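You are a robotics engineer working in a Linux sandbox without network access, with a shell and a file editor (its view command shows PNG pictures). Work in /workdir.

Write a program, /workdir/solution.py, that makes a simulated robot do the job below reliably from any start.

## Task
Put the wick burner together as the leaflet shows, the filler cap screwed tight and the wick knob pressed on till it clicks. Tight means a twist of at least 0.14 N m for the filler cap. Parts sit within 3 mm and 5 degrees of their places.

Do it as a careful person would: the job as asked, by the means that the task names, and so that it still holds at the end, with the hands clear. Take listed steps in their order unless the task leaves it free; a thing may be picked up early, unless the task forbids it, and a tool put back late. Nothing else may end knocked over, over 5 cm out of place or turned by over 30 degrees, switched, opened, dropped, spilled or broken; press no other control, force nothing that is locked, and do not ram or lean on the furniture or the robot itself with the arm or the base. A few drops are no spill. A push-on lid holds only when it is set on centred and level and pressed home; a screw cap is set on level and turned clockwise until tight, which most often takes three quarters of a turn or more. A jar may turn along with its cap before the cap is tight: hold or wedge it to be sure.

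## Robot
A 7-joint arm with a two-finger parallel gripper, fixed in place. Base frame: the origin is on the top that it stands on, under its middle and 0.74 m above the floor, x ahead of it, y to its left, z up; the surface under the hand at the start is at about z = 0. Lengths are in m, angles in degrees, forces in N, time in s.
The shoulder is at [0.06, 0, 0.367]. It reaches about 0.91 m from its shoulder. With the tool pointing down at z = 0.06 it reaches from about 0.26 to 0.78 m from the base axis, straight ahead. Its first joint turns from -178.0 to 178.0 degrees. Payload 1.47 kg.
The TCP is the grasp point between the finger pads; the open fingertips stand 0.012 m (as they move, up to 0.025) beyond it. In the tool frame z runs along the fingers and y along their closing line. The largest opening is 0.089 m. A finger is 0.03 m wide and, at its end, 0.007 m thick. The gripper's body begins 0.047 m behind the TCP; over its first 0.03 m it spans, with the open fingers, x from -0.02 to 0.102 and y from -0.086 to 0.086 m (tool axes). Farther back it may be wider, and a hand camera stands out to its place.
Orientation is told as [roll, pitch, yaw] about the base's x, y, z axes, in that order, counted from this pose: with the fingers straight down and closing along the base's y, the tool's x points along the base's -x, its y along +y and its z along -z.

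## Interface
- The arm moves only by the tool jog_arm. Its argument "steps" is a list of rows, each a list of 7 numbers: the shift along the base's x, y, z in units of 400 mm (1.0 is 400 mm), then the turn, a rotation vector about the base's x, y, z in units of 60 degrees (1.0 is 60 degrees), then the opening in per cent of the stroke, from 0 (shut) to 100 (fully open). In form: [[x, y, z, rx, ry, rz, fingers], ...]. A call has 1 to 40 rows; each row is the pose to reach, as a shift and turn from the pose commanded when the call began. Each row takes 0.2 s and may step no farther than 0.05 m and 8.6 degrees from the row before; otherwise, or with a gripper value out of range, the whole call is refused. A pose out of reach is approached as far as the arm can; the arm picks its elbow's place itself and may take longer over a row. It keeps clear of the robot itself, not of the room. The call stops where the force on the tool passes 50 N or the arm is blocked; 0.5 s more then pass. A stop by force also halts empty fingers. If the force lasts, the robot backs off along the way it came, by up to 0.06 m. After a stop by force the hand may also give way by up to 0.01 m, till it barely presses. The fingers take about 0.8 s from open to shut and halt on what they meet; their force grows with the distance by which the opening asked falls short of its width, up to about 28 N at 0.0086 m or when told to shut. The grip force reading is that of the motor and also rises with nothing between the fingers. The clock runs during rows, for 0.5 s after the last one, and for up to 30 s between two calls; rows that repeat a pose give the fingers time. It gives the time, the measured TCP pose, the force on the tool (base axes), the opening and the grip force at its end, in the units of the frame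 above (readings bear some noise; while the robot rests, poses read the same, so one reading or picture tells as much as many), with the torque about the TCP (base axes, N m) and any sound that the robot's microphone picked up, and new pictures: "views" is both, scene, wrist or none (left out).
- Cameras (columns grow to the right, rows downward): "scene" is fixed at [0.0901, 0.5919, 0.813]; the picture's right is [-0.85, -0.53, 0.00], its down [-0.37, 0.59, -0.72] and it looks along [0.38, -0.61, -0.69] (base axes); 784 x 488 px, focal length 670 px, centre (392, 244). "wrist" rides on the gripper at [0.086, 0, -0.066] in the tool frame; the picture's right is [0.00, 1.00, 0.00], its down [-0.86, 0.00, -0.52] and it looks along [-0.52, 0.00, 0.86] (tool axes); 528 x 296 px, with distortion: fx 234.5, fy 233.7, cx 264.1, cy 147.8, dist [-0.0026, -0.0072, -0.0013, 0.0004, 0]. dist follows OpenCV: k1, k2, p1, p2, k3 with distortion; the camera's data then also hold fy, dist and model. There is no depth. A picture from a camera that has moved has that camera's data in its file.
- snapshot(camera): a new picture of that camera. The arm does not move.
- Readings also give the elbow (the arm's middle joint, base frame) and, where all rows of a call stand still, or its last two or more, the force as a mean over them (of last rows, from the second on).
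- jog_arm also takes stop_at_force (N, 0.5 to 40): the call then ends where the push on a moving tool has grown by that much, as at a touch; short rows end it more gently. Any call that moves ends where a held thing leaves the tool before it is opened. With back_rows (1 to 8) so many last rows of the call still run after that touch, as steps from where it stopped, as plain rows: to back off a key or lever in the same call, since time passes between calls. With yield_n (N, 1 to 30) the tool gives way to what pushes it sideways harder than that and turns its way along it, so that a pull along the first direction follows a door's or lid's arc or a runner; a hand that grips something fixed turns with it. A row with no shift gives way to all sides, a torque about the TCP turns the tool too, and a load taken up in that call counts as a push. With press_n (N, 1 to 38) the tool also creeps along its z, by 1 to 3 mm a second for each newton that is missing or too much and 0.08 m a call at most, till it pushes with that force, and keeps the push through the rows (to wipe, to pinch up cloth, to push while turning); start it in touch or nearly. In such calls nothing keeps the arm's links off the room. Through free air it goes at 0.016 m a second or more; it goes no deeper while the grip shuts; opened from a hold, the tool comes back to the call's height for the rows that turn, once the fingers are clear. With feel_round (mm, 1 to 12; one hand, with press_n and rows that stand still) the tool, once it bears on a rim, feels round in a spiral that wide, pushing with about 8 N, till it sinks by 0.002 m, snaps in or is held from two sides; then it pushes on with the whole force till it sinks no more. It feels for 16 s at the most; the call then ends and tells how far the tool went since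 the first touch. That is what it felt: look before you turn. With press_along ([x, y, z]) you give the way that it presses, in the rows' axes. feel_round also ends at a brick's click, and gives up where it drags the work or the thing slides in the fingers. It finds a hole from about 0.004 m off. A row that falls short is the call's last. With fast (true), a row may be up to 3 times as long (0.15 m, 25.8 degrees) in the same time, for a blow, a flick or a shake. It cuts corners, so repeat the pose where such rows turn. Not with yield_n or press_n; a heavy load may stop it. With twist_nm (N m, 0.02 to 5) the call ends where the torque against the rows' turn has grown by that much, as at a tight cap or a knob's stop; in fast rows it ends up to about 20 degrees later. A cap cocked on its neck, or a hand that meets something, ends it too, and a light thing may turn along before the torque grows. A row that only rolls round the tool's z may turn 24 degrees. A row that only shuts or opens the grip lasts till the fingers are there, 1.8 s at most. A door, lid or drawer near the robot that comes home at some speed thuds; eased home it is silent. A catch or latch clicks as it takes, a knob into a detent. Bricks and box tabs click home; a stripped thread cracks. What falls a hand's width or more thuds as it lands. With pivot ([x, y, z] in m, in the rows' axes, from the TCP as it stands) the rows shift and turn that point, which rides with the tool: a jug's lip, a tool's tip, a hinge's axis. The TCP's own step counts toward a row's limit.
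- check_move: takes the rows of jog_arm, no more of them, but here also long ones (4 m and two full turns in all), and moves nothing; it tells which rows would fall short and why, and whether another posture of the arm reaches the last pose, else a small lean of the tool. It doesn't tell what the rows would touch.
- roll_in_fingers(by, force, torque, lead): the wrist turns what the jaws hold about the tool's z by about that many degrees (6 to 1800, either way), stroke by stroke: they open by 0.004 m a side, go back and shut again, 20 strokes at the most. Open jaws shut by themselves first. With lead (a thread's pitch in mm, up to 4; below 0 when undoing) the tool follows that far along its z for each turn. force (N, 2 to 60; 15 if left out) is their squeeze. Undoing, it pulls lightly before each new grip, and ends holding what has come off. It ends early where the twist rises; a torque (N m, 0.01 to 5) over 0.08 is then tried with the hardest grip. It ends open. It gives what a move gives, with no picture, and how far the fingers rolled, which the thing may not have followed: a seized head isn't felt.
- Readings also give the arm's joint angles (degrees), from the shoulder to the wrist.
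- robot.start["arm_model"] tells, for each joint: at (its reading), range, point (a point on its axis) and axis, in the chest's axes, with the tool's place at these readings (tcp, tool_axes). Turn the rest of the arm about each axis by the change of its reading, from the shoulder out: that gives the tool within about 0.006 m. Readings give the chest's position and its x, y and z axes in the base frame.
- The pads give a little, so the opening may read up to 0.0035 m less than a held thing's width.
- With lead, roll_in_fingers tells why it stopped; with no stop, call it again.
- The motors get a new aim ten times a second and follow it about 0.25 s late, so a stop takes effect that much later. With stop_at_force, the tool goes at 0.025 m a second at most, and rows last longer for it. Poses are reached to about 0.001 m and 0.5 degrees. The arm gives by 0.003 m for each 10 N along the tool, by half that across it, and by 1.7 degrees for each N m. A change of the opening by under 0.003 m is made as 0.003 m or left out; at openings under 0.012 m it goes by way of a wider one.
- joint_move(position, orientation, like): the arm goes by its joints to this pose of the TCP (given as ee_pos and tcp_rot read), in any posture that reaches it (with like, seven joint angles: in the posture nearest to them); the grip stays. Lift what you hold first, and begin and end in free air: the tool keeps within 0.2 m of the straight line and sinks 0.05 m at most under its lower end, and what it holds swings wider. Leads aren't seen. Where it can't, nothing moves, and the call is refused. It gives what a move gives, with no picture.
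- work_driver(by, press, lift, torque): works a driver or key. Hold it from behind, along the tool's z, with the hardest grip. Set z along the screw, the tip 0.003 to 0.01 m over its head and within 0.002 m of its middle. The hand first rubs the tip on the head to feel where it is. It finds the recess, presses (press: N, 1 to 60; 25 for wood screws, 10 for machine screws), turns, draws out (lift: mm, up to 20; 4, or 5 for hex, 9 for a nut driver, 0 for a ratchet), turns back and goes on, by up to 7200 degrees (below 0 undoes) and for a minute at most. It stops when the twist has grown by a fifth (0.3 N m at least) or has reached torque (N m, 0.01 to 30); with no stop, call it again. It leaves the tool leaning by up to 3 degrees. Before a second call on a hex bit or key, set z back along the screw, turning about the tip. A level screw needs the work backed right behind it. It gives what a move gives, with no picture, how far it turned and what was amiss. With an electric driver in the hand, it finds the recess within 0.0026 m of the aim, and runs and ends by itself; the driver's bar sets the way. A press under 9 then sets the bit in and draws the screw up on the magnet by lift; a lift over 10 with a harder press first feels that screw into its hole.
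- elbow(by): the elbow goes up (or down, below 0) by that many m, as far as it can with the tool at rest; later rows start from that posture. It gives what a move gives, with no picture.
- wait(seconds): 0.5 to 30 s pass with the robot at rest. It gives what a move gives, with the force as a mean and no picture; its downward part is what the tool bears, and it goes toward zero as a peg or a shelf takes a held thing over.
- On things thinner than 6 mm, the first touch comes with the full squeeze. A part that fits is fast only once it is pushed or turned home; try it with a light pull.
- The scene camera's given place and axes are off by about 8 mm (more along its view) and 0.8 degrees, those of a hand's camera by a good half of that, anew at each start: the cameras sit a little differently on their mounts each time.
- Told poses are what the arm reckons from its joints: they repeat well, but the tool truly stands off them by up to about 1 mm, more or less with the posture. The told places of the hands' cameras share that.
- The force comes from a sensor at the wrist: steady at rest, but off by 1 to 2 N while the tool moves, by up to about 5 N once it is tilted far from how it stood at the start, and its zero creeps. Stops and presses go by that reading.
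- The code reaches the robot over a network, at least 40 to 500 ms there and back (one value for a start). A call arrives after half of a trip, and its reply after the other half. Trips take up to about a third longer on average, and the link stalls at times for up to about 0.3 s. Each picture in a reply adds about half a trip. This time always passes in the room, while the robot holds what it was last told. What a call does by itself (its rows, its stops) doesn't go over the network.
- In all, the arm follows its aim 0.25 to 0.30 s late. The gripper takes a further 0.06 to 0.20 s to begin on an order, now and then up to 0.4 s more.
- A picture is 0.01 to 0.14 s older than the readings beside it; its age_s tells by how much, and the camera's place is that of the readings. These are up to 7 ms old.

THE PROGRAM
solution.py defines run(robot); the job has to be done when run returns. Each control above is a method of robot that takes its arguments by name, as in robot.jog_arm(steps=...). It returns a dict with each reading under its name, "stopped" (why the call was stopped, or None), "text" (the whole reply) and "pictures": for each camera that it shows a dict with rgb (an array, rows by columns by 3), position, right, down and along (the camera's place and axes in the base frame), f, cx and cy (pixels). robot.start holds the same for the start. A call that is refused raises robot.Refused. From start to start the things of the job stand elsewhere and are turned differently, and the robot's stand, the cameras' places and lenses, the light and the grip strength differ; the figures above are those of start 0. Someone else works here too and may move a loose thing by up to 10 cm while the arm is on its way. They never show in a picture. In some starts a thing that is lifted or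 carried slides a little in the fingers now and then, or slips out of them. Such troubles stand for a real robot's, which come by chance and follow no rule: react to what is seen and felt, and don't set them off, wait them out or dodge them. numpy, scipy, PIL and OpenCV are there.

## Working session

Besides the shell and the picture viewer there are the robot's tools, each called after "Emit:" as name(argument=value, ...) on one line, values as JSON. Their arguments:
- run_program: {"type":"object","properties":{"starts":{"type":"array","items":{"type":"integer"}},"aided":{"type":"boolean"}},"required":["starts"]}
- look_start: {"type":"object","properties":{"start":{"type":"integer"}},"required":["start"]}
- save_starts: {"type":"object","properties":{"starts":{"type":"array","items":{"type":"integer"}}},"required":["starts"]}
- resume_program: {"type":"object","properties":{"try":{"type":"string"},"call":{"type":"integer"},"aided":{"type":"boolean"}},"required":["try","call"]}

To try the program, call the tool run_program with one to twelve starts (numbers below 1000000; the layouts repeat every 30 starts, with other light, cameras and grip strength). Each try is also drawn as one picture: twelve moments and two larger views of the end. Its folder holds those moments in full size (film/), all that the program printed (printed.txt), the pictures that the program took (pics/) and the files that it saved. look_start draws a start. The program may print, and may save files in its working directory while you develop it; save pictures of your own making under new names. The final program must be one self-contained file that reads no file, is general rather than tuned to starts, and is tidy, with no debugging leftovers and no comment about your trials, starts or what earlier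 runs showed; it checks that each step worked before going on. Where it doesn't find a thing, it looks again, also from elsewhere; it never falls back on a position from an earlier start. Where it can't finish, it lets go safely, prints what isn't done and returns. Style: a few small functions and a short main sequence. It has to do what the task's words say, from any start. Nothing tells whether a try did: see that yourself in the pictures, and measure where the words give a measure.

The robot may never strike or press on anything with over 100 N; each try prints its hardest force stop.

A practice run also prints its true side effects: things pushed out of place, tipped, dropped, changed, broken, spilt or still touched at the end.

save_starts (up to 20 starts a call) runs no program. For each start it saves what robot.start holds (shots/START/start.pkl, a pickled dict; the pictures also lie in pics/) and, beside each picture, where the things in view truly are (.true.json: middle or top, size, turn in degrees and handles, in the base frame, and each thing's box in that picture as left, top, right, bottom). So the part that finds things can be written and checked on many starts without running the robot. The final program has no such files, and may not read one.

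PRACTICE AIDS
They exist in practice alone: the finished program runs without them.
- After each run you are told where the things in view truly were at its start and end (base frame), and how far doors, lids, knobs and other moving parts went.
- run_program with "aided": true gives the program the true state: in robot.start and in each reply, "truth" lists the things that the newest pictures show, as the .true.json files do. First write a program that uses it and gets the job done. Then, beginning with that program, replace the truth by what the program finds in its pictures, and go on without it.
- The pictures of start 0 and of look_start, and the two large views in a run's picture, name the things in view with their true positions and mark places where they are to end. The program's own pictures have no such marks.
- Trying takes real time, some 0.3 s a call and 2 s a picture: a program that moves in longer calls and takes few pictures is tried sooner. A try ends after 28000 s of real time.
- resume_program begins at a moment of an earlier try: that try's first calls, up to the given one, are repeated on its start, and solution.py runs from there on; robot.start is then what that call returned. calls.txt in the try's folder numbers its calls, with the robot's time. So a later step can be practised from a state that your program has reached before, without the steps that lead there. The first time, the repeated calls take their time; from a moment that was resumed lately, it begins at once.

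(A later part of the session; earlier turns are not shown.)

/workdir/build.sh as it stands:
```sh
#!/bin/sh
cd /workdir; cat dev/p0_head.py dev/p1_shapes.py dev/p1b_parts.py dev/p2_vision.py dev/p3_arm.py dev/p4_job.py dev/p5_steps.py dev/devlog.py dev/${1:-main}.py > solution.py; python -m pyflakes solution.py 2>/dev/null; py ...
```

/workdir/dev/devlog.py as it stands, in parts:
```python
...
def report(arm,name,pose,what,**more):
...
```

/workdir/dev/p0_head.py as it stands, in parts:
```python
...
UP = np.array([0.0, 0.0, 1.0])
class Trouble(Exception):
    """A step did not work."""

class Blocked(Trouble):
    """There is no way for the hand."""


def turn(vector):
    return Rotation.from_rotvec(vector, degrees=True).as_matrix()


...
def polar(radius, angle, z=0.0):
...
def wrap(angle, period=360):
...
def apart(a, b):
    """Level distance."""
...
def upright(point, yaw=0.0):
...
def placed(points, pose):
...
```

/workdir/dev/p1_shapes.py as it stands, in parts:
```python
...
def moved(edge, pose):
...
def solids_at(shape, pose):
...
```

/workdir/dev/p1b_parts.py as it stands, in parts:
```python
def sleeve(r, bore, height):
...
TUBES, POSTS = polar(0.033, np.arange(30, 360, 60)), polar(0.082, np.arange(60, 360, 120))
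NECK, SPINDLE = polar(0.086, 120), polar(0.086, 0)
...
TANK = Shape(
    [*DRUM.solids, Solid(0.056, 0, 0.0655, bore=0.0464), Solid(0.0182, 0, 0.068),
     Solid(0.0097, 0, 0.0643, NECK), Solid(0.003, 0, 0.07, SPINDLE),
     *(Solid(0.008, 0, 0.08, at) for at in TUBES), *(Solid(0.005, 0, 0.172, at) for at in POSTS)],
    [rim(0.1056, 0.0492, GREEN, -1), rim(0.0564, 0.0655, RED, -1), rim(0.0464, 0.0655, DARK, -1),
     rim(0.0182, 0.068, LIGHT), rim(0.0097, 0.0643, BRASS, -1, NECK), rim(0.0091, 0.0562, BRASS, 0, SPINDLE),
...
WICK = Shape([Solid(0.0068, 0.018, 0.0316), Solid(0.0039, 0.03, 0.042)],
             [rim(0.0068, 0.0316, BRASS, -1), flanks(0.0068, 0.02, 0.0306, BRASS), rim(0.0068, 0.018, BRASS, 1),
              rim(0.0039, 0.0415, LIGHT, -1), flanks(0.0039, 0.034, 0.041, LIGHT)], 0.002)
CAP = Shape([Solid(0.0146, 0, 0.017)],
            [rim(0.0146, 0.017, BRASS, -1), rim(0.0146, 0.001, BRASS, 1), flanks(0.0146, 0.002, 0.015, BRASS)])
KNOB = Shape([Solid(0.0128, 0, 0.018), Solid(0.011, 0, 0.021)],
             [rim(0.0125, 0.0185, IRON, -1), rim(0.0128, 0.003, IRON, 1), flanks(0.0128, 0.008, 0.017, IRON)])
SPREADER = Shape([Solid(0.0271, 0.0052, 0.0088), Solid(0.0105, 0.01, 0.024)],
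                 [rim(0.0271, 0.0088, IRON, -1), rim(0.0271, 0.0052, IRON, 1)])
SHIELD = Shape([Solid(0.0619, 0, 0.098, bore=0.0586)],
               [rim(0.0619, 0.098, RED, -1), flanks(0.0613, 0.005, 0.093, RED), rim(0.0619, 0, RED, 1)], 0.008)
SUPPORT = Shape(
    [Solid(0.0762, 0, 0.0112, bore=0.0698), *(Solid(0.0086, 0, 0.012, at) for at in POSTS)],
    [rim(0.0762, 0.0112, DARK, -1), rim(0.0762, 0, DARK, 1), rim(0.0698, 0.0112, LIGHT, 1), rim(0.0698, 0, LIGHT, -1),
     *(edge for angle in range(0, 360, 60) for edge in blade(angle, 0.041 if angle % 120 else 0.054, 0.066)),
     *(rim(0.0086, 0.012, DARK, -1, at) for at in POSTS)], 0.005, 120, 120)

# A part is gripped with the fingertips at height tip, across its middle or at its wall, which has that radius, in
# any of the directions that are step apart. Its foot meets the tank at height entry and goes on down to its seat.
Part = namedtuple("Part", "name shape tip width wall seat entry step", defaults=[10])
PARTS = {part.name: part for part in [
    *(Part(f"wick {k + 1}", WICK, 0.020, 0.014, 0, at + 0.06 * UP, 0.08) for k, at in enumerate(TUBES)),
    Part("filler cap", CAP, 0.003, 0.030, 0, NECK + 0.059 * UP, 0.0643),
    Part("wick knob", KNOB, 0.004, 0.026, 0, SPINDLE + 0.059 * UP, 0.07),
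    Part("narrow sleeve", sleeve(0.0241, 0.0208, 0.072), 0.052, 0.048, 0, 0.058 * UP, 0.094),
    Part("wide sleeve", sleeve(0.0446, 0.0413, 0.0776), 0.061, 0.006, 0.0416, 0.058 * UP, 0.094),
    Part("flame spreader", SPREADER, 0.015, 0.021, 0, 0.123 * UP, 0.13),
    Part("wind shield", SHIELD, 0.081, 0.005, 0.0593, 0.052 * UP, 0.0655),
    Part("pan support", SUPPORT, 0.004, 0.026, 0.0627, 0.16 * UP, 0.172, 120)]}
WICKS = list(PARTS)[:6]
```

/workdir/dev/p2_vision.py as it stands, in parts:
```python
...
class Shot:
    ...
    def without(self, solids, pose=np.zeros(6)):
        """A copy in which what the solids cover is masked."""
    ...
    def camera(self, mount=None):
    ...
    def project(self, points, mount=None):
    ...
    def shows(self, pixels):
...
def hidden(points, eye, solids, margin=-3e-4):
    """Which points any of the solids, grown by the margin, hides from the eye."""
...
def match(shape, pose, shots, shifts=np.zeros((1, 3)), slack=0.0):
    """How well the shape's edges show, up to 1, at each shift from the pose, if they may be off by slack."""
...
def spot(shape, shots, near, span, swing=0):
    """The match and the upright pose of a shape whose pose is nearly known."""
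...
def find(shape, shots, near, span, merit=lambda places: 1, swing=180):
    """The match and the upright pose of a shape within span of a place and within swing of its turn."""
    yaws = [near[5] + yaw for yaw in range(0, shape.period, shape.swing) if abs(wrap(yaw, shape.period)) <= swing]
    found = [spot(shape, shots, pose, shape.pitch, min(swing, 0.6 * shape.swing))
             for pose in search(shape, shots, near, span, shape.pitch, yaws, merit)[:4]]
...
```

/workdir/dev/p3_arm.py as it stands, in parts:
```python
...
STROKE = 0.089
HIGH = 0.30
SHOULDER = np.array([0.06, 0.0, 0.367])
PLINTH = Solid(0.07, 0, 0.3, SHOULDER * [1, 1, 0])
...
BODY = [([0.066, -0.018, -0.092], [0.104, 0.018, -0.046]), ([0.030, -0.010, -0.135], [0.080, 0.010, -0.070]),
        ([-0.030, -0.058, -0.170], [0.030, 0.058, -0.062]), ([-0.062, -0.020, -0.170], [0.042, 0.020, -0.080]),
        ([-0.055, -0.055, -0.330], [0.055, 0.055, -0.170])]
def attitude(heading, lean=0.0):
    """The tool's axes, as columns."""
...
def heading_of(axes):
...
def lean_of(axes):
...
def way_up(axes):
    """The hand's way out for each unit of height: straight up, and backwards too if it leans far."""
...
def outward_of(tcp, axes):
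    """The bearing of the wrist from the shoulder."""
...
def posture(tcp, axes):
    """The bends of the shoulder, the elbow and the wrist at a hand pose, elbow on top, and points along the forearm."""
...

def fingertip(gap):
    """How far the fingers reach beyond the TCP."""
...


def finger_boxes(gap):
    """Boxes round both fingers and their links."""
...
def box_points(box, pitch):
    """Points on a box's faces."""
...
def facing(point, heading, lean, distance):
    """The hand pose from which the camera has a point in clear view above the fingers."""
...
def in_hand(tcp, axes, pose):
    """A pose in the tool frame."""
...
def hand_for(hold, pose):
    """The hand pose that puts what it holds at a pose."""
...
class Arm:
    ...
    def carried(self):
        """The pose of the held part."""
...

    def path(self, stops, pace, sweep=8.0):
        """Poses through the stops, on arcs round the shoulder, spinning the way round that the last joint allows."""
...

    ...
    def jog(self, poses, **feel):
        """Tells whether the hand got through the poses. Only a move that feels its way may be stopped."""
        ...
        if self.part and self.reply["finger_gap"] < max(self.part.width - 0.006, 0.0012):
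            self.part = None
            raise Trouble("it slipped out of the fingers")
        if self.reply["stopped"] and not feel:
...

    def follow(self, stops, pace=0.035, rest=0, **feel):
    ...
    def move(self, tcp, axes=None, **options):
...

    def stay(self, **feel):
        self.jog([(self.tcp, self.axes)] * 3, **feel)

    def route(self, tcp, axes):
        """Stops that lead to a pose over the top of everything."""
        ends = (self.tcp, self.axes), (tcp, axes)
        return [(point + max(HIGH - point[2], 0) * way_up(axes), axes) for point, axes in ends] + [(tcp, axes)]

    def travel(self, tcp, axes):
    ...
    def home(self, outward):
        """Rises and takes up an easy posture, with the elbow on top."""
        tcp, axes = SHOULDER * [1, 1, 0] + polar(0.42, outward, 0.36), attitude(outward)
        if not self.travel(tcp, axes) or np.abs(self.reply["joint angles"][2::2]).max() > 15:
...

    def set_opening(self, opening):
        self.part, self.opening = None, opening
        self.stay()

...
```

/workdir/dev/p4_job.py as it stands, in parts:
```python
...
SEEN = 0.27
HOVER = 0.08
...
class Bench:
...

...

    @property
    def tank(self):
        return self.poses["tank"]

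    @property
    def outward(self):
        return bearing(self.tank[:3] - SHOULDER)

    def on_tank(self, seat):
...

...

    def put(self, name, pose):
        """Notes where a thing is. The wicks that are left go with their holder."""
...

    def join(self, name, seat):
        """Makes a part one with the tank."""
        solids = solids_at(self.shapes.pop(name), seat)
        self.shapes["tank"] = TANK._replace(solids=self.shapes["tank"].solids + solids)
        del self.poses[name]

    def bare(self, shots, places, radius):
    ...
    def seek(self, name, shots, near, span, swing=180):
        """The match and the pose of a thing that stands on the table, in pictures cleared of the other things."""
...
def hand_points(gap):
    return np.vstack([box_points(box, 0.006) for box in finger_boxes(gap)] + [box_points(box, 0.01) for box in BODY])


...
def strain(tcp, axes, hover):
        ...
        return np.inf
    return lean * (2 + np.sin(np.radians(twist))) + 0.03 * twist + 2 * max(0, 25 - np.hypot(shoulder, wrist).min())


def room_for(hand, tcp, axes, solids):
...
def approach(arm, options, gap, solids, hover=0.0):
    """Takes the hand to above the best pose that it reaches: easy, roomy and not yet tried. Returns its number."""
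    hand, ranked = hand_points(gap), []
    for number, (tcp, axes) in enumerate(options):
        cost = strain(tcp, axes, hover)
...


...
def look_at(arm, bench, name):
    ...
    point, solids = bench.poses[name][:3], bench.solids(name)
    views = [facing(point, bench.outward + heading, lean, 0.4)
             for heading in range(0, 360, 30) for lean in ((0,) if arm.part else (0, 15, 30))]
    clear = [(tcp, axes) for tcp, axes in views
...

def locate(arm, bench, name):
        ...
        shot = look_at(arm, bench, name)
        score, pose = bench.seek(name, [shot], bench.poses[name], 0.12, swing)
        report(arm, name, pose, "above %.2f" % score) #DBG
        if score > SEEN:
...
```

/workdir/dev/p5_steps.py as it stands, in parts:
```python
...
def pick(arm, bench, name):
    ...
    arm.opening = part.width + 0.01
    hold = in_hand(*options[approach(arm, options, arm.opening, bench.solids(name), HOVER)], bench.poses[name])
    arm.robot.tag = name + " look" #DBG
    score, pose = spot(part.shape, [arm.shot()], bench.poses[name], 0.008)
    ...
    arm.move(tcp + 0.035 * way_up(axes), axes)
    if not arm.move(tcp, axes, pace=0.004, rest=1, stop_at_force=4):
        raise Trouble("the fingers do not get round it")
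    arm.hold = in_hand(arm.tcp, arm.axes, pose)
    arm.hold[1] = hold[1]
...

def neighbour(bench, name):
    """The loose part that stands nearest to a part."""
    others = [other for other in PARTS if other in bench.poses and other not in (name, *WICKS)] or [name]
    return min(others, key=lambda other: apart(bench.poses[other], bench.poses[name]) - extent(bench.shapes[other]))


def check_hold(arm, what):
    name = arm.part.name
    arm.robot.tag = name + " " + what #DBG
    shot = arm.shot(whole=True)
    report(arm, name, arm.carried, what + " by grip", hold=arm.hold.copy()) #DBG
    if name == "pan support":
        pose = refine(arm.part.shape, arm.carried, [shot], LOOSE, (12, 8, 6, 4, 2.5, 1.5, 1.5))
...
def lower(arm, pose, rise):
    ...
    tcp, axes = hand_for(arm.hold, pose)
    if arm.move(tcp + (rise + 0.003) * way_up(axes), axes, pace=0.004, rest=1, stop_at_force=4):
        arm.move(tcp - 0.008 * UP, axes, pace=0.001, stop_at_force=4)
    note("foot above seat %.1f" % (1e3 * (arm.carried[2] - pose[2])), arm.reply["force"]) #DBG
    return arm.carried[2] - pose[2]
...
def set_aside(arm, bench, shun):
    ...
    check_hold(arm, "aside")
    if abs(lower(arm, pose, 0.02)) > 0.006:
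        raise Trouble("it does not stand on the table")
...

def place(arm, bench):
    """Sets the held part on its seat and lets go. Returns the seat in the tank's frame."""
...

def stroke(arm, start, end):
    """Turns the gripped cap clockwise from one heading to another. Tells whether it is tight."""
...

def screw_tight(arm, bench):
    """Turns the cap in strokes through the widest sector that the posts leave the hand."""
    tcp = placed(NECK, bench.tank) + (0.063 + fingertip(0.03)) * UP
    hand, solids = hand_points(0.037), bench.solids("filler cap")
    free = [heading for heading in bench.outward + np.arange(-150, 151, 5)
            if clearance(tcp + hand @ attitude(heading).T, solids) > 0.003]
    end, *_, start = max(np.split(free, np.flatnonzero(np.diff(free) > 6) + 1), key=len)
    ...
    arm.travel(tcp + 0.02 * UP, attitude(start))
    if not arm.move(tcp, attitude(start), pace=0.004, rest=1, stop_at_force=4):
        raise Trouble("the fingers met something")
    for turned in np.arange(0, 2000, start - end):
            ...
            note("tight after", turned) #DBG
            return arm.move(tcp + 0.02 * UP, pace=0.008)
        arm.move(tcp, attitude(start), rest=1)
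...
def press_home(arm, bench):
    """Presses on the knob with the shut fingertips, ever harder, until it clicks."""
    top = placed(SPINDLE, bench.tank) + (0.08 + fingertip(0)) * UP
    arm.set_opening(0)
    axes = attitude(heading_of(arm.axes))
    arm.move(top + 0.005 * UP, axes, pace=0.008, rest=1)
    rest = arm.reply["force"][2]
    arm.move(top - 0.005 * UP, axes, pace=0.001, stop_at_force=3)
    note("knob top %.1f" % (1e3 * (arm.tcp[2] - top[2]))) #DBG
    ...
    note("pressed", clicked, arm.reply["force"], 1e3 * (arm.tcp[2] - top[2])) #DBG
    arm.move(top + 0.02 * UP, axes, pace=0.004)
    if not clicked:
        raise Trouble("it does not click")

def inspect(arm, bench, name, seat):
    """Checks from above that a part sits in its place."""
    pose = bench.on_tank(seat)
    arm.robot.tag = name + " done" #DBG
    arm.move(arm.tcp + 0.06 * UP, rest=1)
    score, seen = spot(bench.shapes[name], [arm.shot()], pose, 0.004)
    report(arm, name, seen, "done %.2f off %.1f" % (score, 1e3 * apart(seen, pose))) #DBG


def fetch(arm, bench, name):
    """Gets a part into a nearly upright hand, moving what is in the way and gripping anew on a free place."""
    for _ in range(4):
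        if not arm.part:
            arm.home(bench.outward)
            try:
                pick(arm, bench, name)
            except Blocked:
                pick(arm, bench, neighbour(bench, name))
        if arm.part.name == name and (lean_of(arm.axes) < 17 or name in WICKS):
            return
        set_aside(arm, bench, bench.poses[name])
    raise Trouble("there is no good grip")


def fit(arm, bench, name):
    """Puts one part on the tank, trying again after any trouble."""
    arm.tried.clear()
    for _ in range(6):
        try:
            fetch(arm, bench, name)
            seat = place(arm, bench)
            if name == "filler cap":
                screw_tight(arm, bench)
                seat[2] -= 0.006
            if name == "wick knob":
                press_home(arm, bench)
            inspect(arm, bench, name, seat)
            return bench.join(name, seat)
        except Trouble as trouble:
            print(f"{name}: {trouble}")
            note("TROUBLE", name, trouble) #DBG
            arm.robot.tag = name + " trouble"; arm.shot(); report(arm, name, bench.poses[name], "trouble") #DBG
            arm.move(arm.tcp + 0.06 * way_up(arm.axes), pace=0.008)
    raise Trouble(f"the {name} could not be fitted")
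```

```bash
cd /workdir && python - <<'EOF'
def edit(p,*pairs):
    s=open(p).read()
    for a,b in zip(pairs[::2],pairs[1::2]):
        assert s.count(a)==1,(p,a,s.count(a))
        s=s.replace(a,b)
    open(p,'w').write(s)
open('tmp/ed.py','w').write('''def edit(p,*pairs):
    p='/workdir/dev/'+p+'.py'; s=open(p).read()
    for a,b in zip(pairs[::2],pairs[1::2]):
        assert s.count(a)==1,(p,a,s.count(a))
        s=s.replace(a,b)
    open(p,'w').write(s)
def redo(p,a,b,new):
    """replace from marker a up to marker b (None: end)"""
    p='/workdir/dev/'+p+'.py'; s=open(p).read(); i=s.index(a); j=s.index(b,i+1) if b else len(s)
    open(p,'w').write(s[:i]+new+s[j:])
''')
exec(open('tmp/ed.py').read())
edit('p0_head','''class Blocked(Trouble):
    """There is no way for the hand."""
''','''class Blocked(Trouble):
    """There is no way for the hand."""


class Slipped(Trouble):
    """The held part has left the fingers."""
''')
redo('p1b_parts','# A part is gripped','WICKS','''# A part is gripped with the fingertips at height tip, across its middle or at its wall, which has that radius, in
# any of the directions that are step apart. On the way down to its seat, its foot may come to rest on a ledge.
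Part = namedtuple("Part", "name shape tip width wall seat ledge step", defaults=[10])
PARTS = {part.name: part for part in [
    *(Part(f"wick {k + 1}", WICK, 0.020, 0.014, 0, at + 0.06 * UP, 0.08) for k, at in enumerate(TUBES)),
    Part("filler cap", CAP, 0.003, 0.030, 0, NECK + 0.059 * UP, 0.0643),
    Part("wick knob", KNOB, 0.004, 0.026, 0, SPINDLE + 0.059 * UP, 0.07),
    Part("narrow sleeve", sleeve(0.0241, 0.0208, 0.072), 0.052, 0.048, 0, 0.058 * UP, 0.068),
    Part("wide sleeve", sleeve(0.0446, 0.0413, 0.0776), 0.061, 0.006, 0.0416, 0.058 * UP, 0.0655),
    Part("flame spreader", SPREADER, 0.015, 0.021, 0, 0.123 * UP, 0.13),
    Part("wind shield", SHIELD, 0.081, 0.005, 0.0593, 0.052 * UP, 0.0655),
    Part("pan support", SUPPORT, 0.004, 0.026, 0.0627, 0.16 * UP, 0.172, 120)]}
''')
edit('p2_vision','''    yaws = [near[5] + yaw for yaw in range(0, shape.period, shape.swing) if abs(wrap(yaw, shape.period)) <= swing]
''','''    turns = wrap(np.arange(0, shape.period, shape.swing), shape.period)
    yaws = near[5] + turns[np.abs(turns) <= swing]
''')
edit('p3_arm',
'HIGH = 0.30','HIGH = 0.30',
'''    def path(self''','''    @property
    def high(self):
        """The height at which the hand and what it holds pass over everything."""
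        return HIGH + (np.linalg.norm(self.hold[[0, 2]]) if self.part else 0)

    def path(self''',
'''            self.part = None
            raise Trouble("it slipped out of the fingers")''','''            raise Slipped(f"the {self.part.name} slipped out of the fingers")''',
'''    def stay(self''','''    def touch(self, tcp, axes, pace=0.004):
        """Feels its way to a pose, trying again after each stop until it gets no farther."""
        before = np.inf
        while np.linalg.norm(self.tcp - before) > 0.001:
            before = self.tcp
            if self.move(tcp, axes, pace=pace, rest=1, stop_at_force=4):
                return True
        return False

    def stay(self''',
'''        ends = (self.tcp, self.axes), (tcp, axes)
        return [(point + max(HIGH - point[2], 0) * way_up(axes), axes) for point, axes in ends] + [(tcp, axes)]
''','''        return [summit(self.tcp, self.axes, self.high), summit(tcp, axes, self.high), (tcp, axes)]
''',
'''def fingertip(gap)''','''def summit(tcp, axes, height):
    """The pose at a height above a hand pose, drawn in as far as the arm's reach asks."""
    top = tcp + max(height - tcp[2], 0) * way_up(axes)
    while top[2] > tcp[2] and posture(top, axes)[0][1] < 45:
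        top -= polar(0.01, outward_of(top, axes))
    return top, axes


def fingertip(gap)''',
'polar(0.42, outward, 0.36)','polar(0.42, outward, self.high + 0.06)',
'''        self.part, self.opening = None, opening
        self.stay()''','''        self.part, self.opening = None, opening
        self.stay()''')
edit('p4_job',
'box_points(box, 0.006) for box in finger_boxes(gap)] + [box_points(box, 0.01) for box in BODY])','box_points(box, 0.006) for box in finger_boxes(gap) + BODY])',
'''    return lean * (2 + np.sin(np.radians(twist))) + 0.03 * twist + 2 * max(0, 25 - np.hypot(shoulder, wrist).min())
''','''    sway, cramp = max(0, 25 - np.hypot(shoulder, wrist).min()), max(0, -35 - shoulder.min())
    return lean * (2 + np.sin(np.radians(twist))) + 0.03 * twist + 2 * (sway + cramp)
''',
'''    hand, ranked = hand_points(gap), []
''','''    if abs(arm.reply["joint angles"][2]) > 45:
        arm.home(outward_of(arm.tcp, arm.axes))
    hand, ranked = hand_points(gap), []
''',
'''    def join(self, name, seat):
        """Makes a part one with the tank."""
        solids = solids_at(self.shapes.pop(name), seat)
        self.shapes["tank"] = TANK._replace(solids=self.shapes["tank"].solids + solids)
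        del self.poses[name]
''','''    def join(self, name, seat, distinct):
        """Makes a part one with the tank. Its edges, if distinct, help to find the tank from then on."""
        tank, shape = self.shapes["tank"], self.shapes.pop(name)
        self.shapes["tank"] = tank._replace(solids=tank.solids + solids_at(shape, seat),
                                            edges=tank.edges + [moved(edge, seat) for edge in shape.edges if distinct])
        del self.poses[name]
''',
'''facing(point, bench.outward + heading, lean, 0.4)
             for heading in range(0, 360, 30) for lean in ((0,) if arm.part else (0, 15, 30))]''',
'''facing(point, bench.outward + heading, lean, arm.high + 0.1)
             for heading in range(0, 360, 30) for lean in ((0,) if arm.part else (-15, 0, 15, 30))]''',
'''        score, pose = bench.seek(name, [shot], bench.poses[name], 0.12, swing)
''','''        score, pose = bench.seek(name, [shot], bench.poses[name], 0.006, 4)
        report(arm, name, pose, "still %.2f" % score) #DBG
        if score < 1.5 * SEEN or swing > 45:
            score, pose = bench.seek(name, [shot], bench.poses[name], 0.12, swing)
''',
'''        if other not in (name, "leaflet", *WICKS) and shot.shows(shot.project(pose[None, None, :3])).all() \\
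                and match(bench.shapes[other], pose, [shot], slack=0.002)[0] < SEEN / 2:
''','''        middle = pose[None, :3] + 0.005 * UP
        if other in (name, "leaflet", *WICKS) or not shot.shows(shot.project(middle[None])).all() \\
                or hidden(middle, shot.camera()[0], bench.solids(other) + [PLINTH], 0.015)[0]:
            continue
        if match(bench.shapes[other], pose, [shot], slack=0.002)[0] < SEEN / 2:
''')
edit('p5_steps',
'''    hold = in_hand(*options[approach(arm, options, arm.opening, bench.solids(name), HOVER)], bench.poses[name])
''','''    hold = in_hand(*options[approach(arm, options, arm.opening, bench.solids(name, thing), HOVER)], bench.poses[name])
''',
'''    if not arm.move(tcp, axes, pace=0.004, rest=1, stop_at_force=4):
        raise Trouble("the fingers do not get round it")
''','''    arm.touch(tcp, axes)
    if apart(arm.tcp, tcp) > 0.007 or arm.tcp[2] > tcp[2] + 0.004:
        raise Trouble("the fingers do not get round it")
''',
'''    if arm.move(tcp + (rise + 0.003) * way_up(axes), axes, pace=0.004, rest=1, stop_at_force=4):
        arm.move(tcp - 0.008 * UP, axes, pace=0.001, stop_at_force=4)
''','''    arm.move(tcp + (rise + 0.003) * way_up(axes), axes, pace=0.004, rest=1, stop_at_force=4)
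    arm.touch(tcp - 0.008 * UP, axes, pace=0.001)
''',
'''    if abs(lower(arm, pose, 0.02)) > 0.006:''','''    if not -0.006 < lower(arm, pose, 0.012) < 0.015:''')
redo('p5_steps','def neighbour','def check_hold','''def neighbour(bench, name):
    """The loose part that leaves the hand the least room at a part."""
    hand, options = hand_points(PARTS[name].width + 0.01), grips(PARTS[name], bench.poses[name])
    options = sorted((grip for grip in options if strain(*grip, HOVER) < np.inf), key=lambda grip: strain(*grip, HOVER))
    overlaps = {other: sum(room_for(hand, *grip, solids_at(bench.shapes[other], pose)) < 0.003 for grip in options[:50])
                for other, pose in bench.poses.items() if other in PARTS and other not in (name, *WICKS)}
    if not any(overlaps.values()):
        raise Trouble("it is out of reach")
    return max(overlaps, key=overlaps.get)


''')
redo('p5_steps','def place(','def screw_tight','''def sight_tank(arm, bench, shot):
    """Takes the tank's exact pose from a picture."""
    score, tank = spot(bench.shapes["tank"], [shot], bench.tank, 0.004)
    report(arm, "tank", tank, "sighted %.2f" % score) #DBG
    if score < SEEN:
        raise Trouble("the tank is not where it was")
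    bench.put("tank", tank)


def place(arm, bench):
    """Sets the held part on its seat and lets go. Returns the seat in the tank's frame."""
    part, rise = arm.part, arm.part.ledge - arm.part.seat[2]
    locate(arm, bench, "tank")
    seats = [upright(part.seat, yaw) for yaw in range(0, 360, part.step)]
    seat = seats[carry(arm, bench, [bench.on_tank(seat) for seat in seats], rise + 0.01)]
    sight_tank(arm, bench, check_hold(arm, "hover"))
    pose, allowed = bench.on_tank(seat), min(rise - 0.0025, 0.012)
    tcp, axes = hand_for(arm.hold, pose)
    arm.move(tcp + max(rise + 0.02, 0.115 - seat[2]) * UP, axes, pace=0.015, rest=1)
    check_hold(arm, "close") #DBG
    if allowed < lower(arm, pose, rise) < rise + 0.003:
        arm.stay(press_n=8, press_along=[0, 0, -1], feel_round=4)
        note("after feeling %.1f" % (1e3 * (arm.carried[2] - seat[2]))) #DBG
    check_hold(arm, "seated") #DBG
    if not -0.005 < arm.carried[2] - seat[2] < allowed:
        raise Trouble("it does not meet its seat")
    bench.put(part.name, pose)
    release(arm)
    arm.move(arm.tcp + 0.06 * UP, rest=1)
    arm.robot.tag = part.name + " placed" #DBG
    return seat


def stroke(arm, end):
    """Turns the gripped cap clockwise to a heading. Tells whether it is tight."""
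    rest = arm.reply["ft_torque"][2]
    if arm.move(arm.tcp, attitude(end), twist_nm=0.15, press_n=4):
        return False
    for _ in range(min(int(wrap(heading_of(arm.axes) - end - 90) + 90) // 2, 12)):
        arm.jog([(arm.tcp, turn(-2 * UP) @ arm.axes)] * 3)
        note("twist %.0f %.3f" % (heading_of(arm.axes), arm.reply["ft_torque"][2] - rest)) #DBG
        if arm.reply["ft_torque"][2] - rest > 0.2:
            return True
    return False


''')
edit('p5_steps',
'''    tcp = placed(NECK, bench.tank) + (0.063 + fingertip(0.03)) * UP
''','''    sight_tank(arm, bench, arm.shot().without(CAP.solids, bench.poses["filler cap"]))
    tcp = placed(NECK, bench.tank) + (0.063 + fingertip(0.03)) * UP
''',
'solids) > 0.003]','solids) > 0.005]',
'''    if not arm.move(tcp, attitude(start), pace=0.004, rest=1, stop_at_force=4):
        raise Trouble("the fingers met something")''','''    if not arm.touch(tcp, attitude(start)):
        raise Trouble("the fingers do not get round it")''',
'stroke(arm, start, end)','stroke(arm, end)',
'''            return arm.move(tcp + 0.02 * UP, pace=0.008)''','''            return arm.follow([(tcp + rise * UP, arm.axes) for rise in (0.01, 0.02, 0.09)], rest=1)''',
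'''    top = placed(SPINDLE''','''    sight_tank(arm, bench, arm.shot())
    top = placed(SPINDLE''',
'''    arm.move(top + 0.005 * UP, axes, pace=0.008, rest=1)''','''    arm.move(top + 0.012 * UP, axes, pace=0.015, rest=1)''',
'''    arm.move(top - 0.005 * UP, axes, pace=0.001, stop_at_force=3)''','''    arm.touch(top - 0.005 * UP, axes, pace=0.001)''',
'''    arm.move(top + 0.02 * UP, axes, pace=0.004)
''','''    arm.follow([(top + rise * UP, axes) for rise in (0.005, 0.01, 0.08)], rest=1)
''')
redo('p5_steps','def inspect','def fetch','''def inspect(arm, bench, name, seat):
    """Checks from above that a part sits in its place, and makes it one with the tank."""
    arm.robot.tag = name + " done" #DBG
    shape, shot = bench.shapes[name], arm.shot()
    sight_tank(arm, bench, shot.without(shape.solids, bench.on_tank(seat)))
    score, seen = spot(shape, [shot], bench.on_tank(seat), 0.004)
    report(arm, name, seen, "done %.2f off %.1f" % (score, 1e3 * apart(seen, bench.on_tank(seat)))) #DBG
    if score > 2 * SEEN:
        seat[:3] = (seen - bench.tank)[:3] @ turn(bench.tank[3:])
    bench.join(name, seat, score > 2 * SEEN)


''')
redo('p5_steps','def fetch',None,'''def fetch(arm, bench, name):
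    """Gets a part freshly into a nearly upright hand, moving what is in the way."""
    for _ in range(4):
        if arm.part:
            set_aside(arm, bench, bench.poses[name])
        arm.home(bench.outward)
        try:
            pick(arm, bench, name)
            if lean_of(arm.axes) < 17 or name in WICKS:
                return
        except Blocked:
            pick(arm, bench, neighbour(bench, name))
    raise Trouble("there is no good grip")


def fit(arm, bench, name):
    """Puts one part on the tank, trying again after any trouble."""
    arm.tried.clear()
    seat = None
    for _ in range(6):
        try:
            if seat is None:
                fetch(arm, bench, name)
                seat = place(arm, bench)
            else:
                locate(arm, bench, "tank")
            if name == "filler cap":
                screw_tight(arm, bench)
                seat[2] = 0.053
            if name == "wick knob":
                press_home(arm, bench)
            return inspect(arm, bench, name, seat)
        except Trouble as trouble:
            print(f"{name}: {trouble}")
            note("TROUBLE", name, trouble) #DBG
            if isinstance(trouble, Slipped):
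                bench.put(arm.part.name, upright(arm.carried * [1, 1, 0, 0, 0, 0], bench.poses[arm.part.name][5]))
                arm.part = None
            arm.robot.tag = name + " trouble"; arm.shot(); report(arm, name, bench.poses[name], "trouble") #DBG
            arm.move(arm.tcp + 0.06 * way_up(arm.axes), pace=0.008)
    raise Trouble(f"the {name} could not be fitted")


''')
EOF
./build.sh; grep -n "entry" dev/p*.py | grep -v "lambda entry"; (python tmp/l1.py 0 > tmp/o0.txt & python tmp/l1.py 1 > tmp/o1.txt; wait); cat tmp/o0.txt tmp/o1.txt | sort -n | cut -c1-200 | grep -E "n[0-3] |wick [1-6]"
```

```text
2 filler cap r0.80 n31 [(24, 0, 15), (24, -11, 15)] | wick knob r0.17 n0 []
7 filler cap r0.79 n21 [(24, -17, 10), (24, 7, 5)] | wick knob r0.16 n2 [(-34, -45, 7), (-34, -40, 1)]
9 wick knob r0.10 n3 [(-28, 1, 8), (-28, 6, 4)]
17 wick knob r0.10 n0 []
18 wick knob r0.16 n2 [(-34, -44, 16), (-34, -39, 8)]
22 wick knob r0.12 n1 [(-34, -23, 5)]
```

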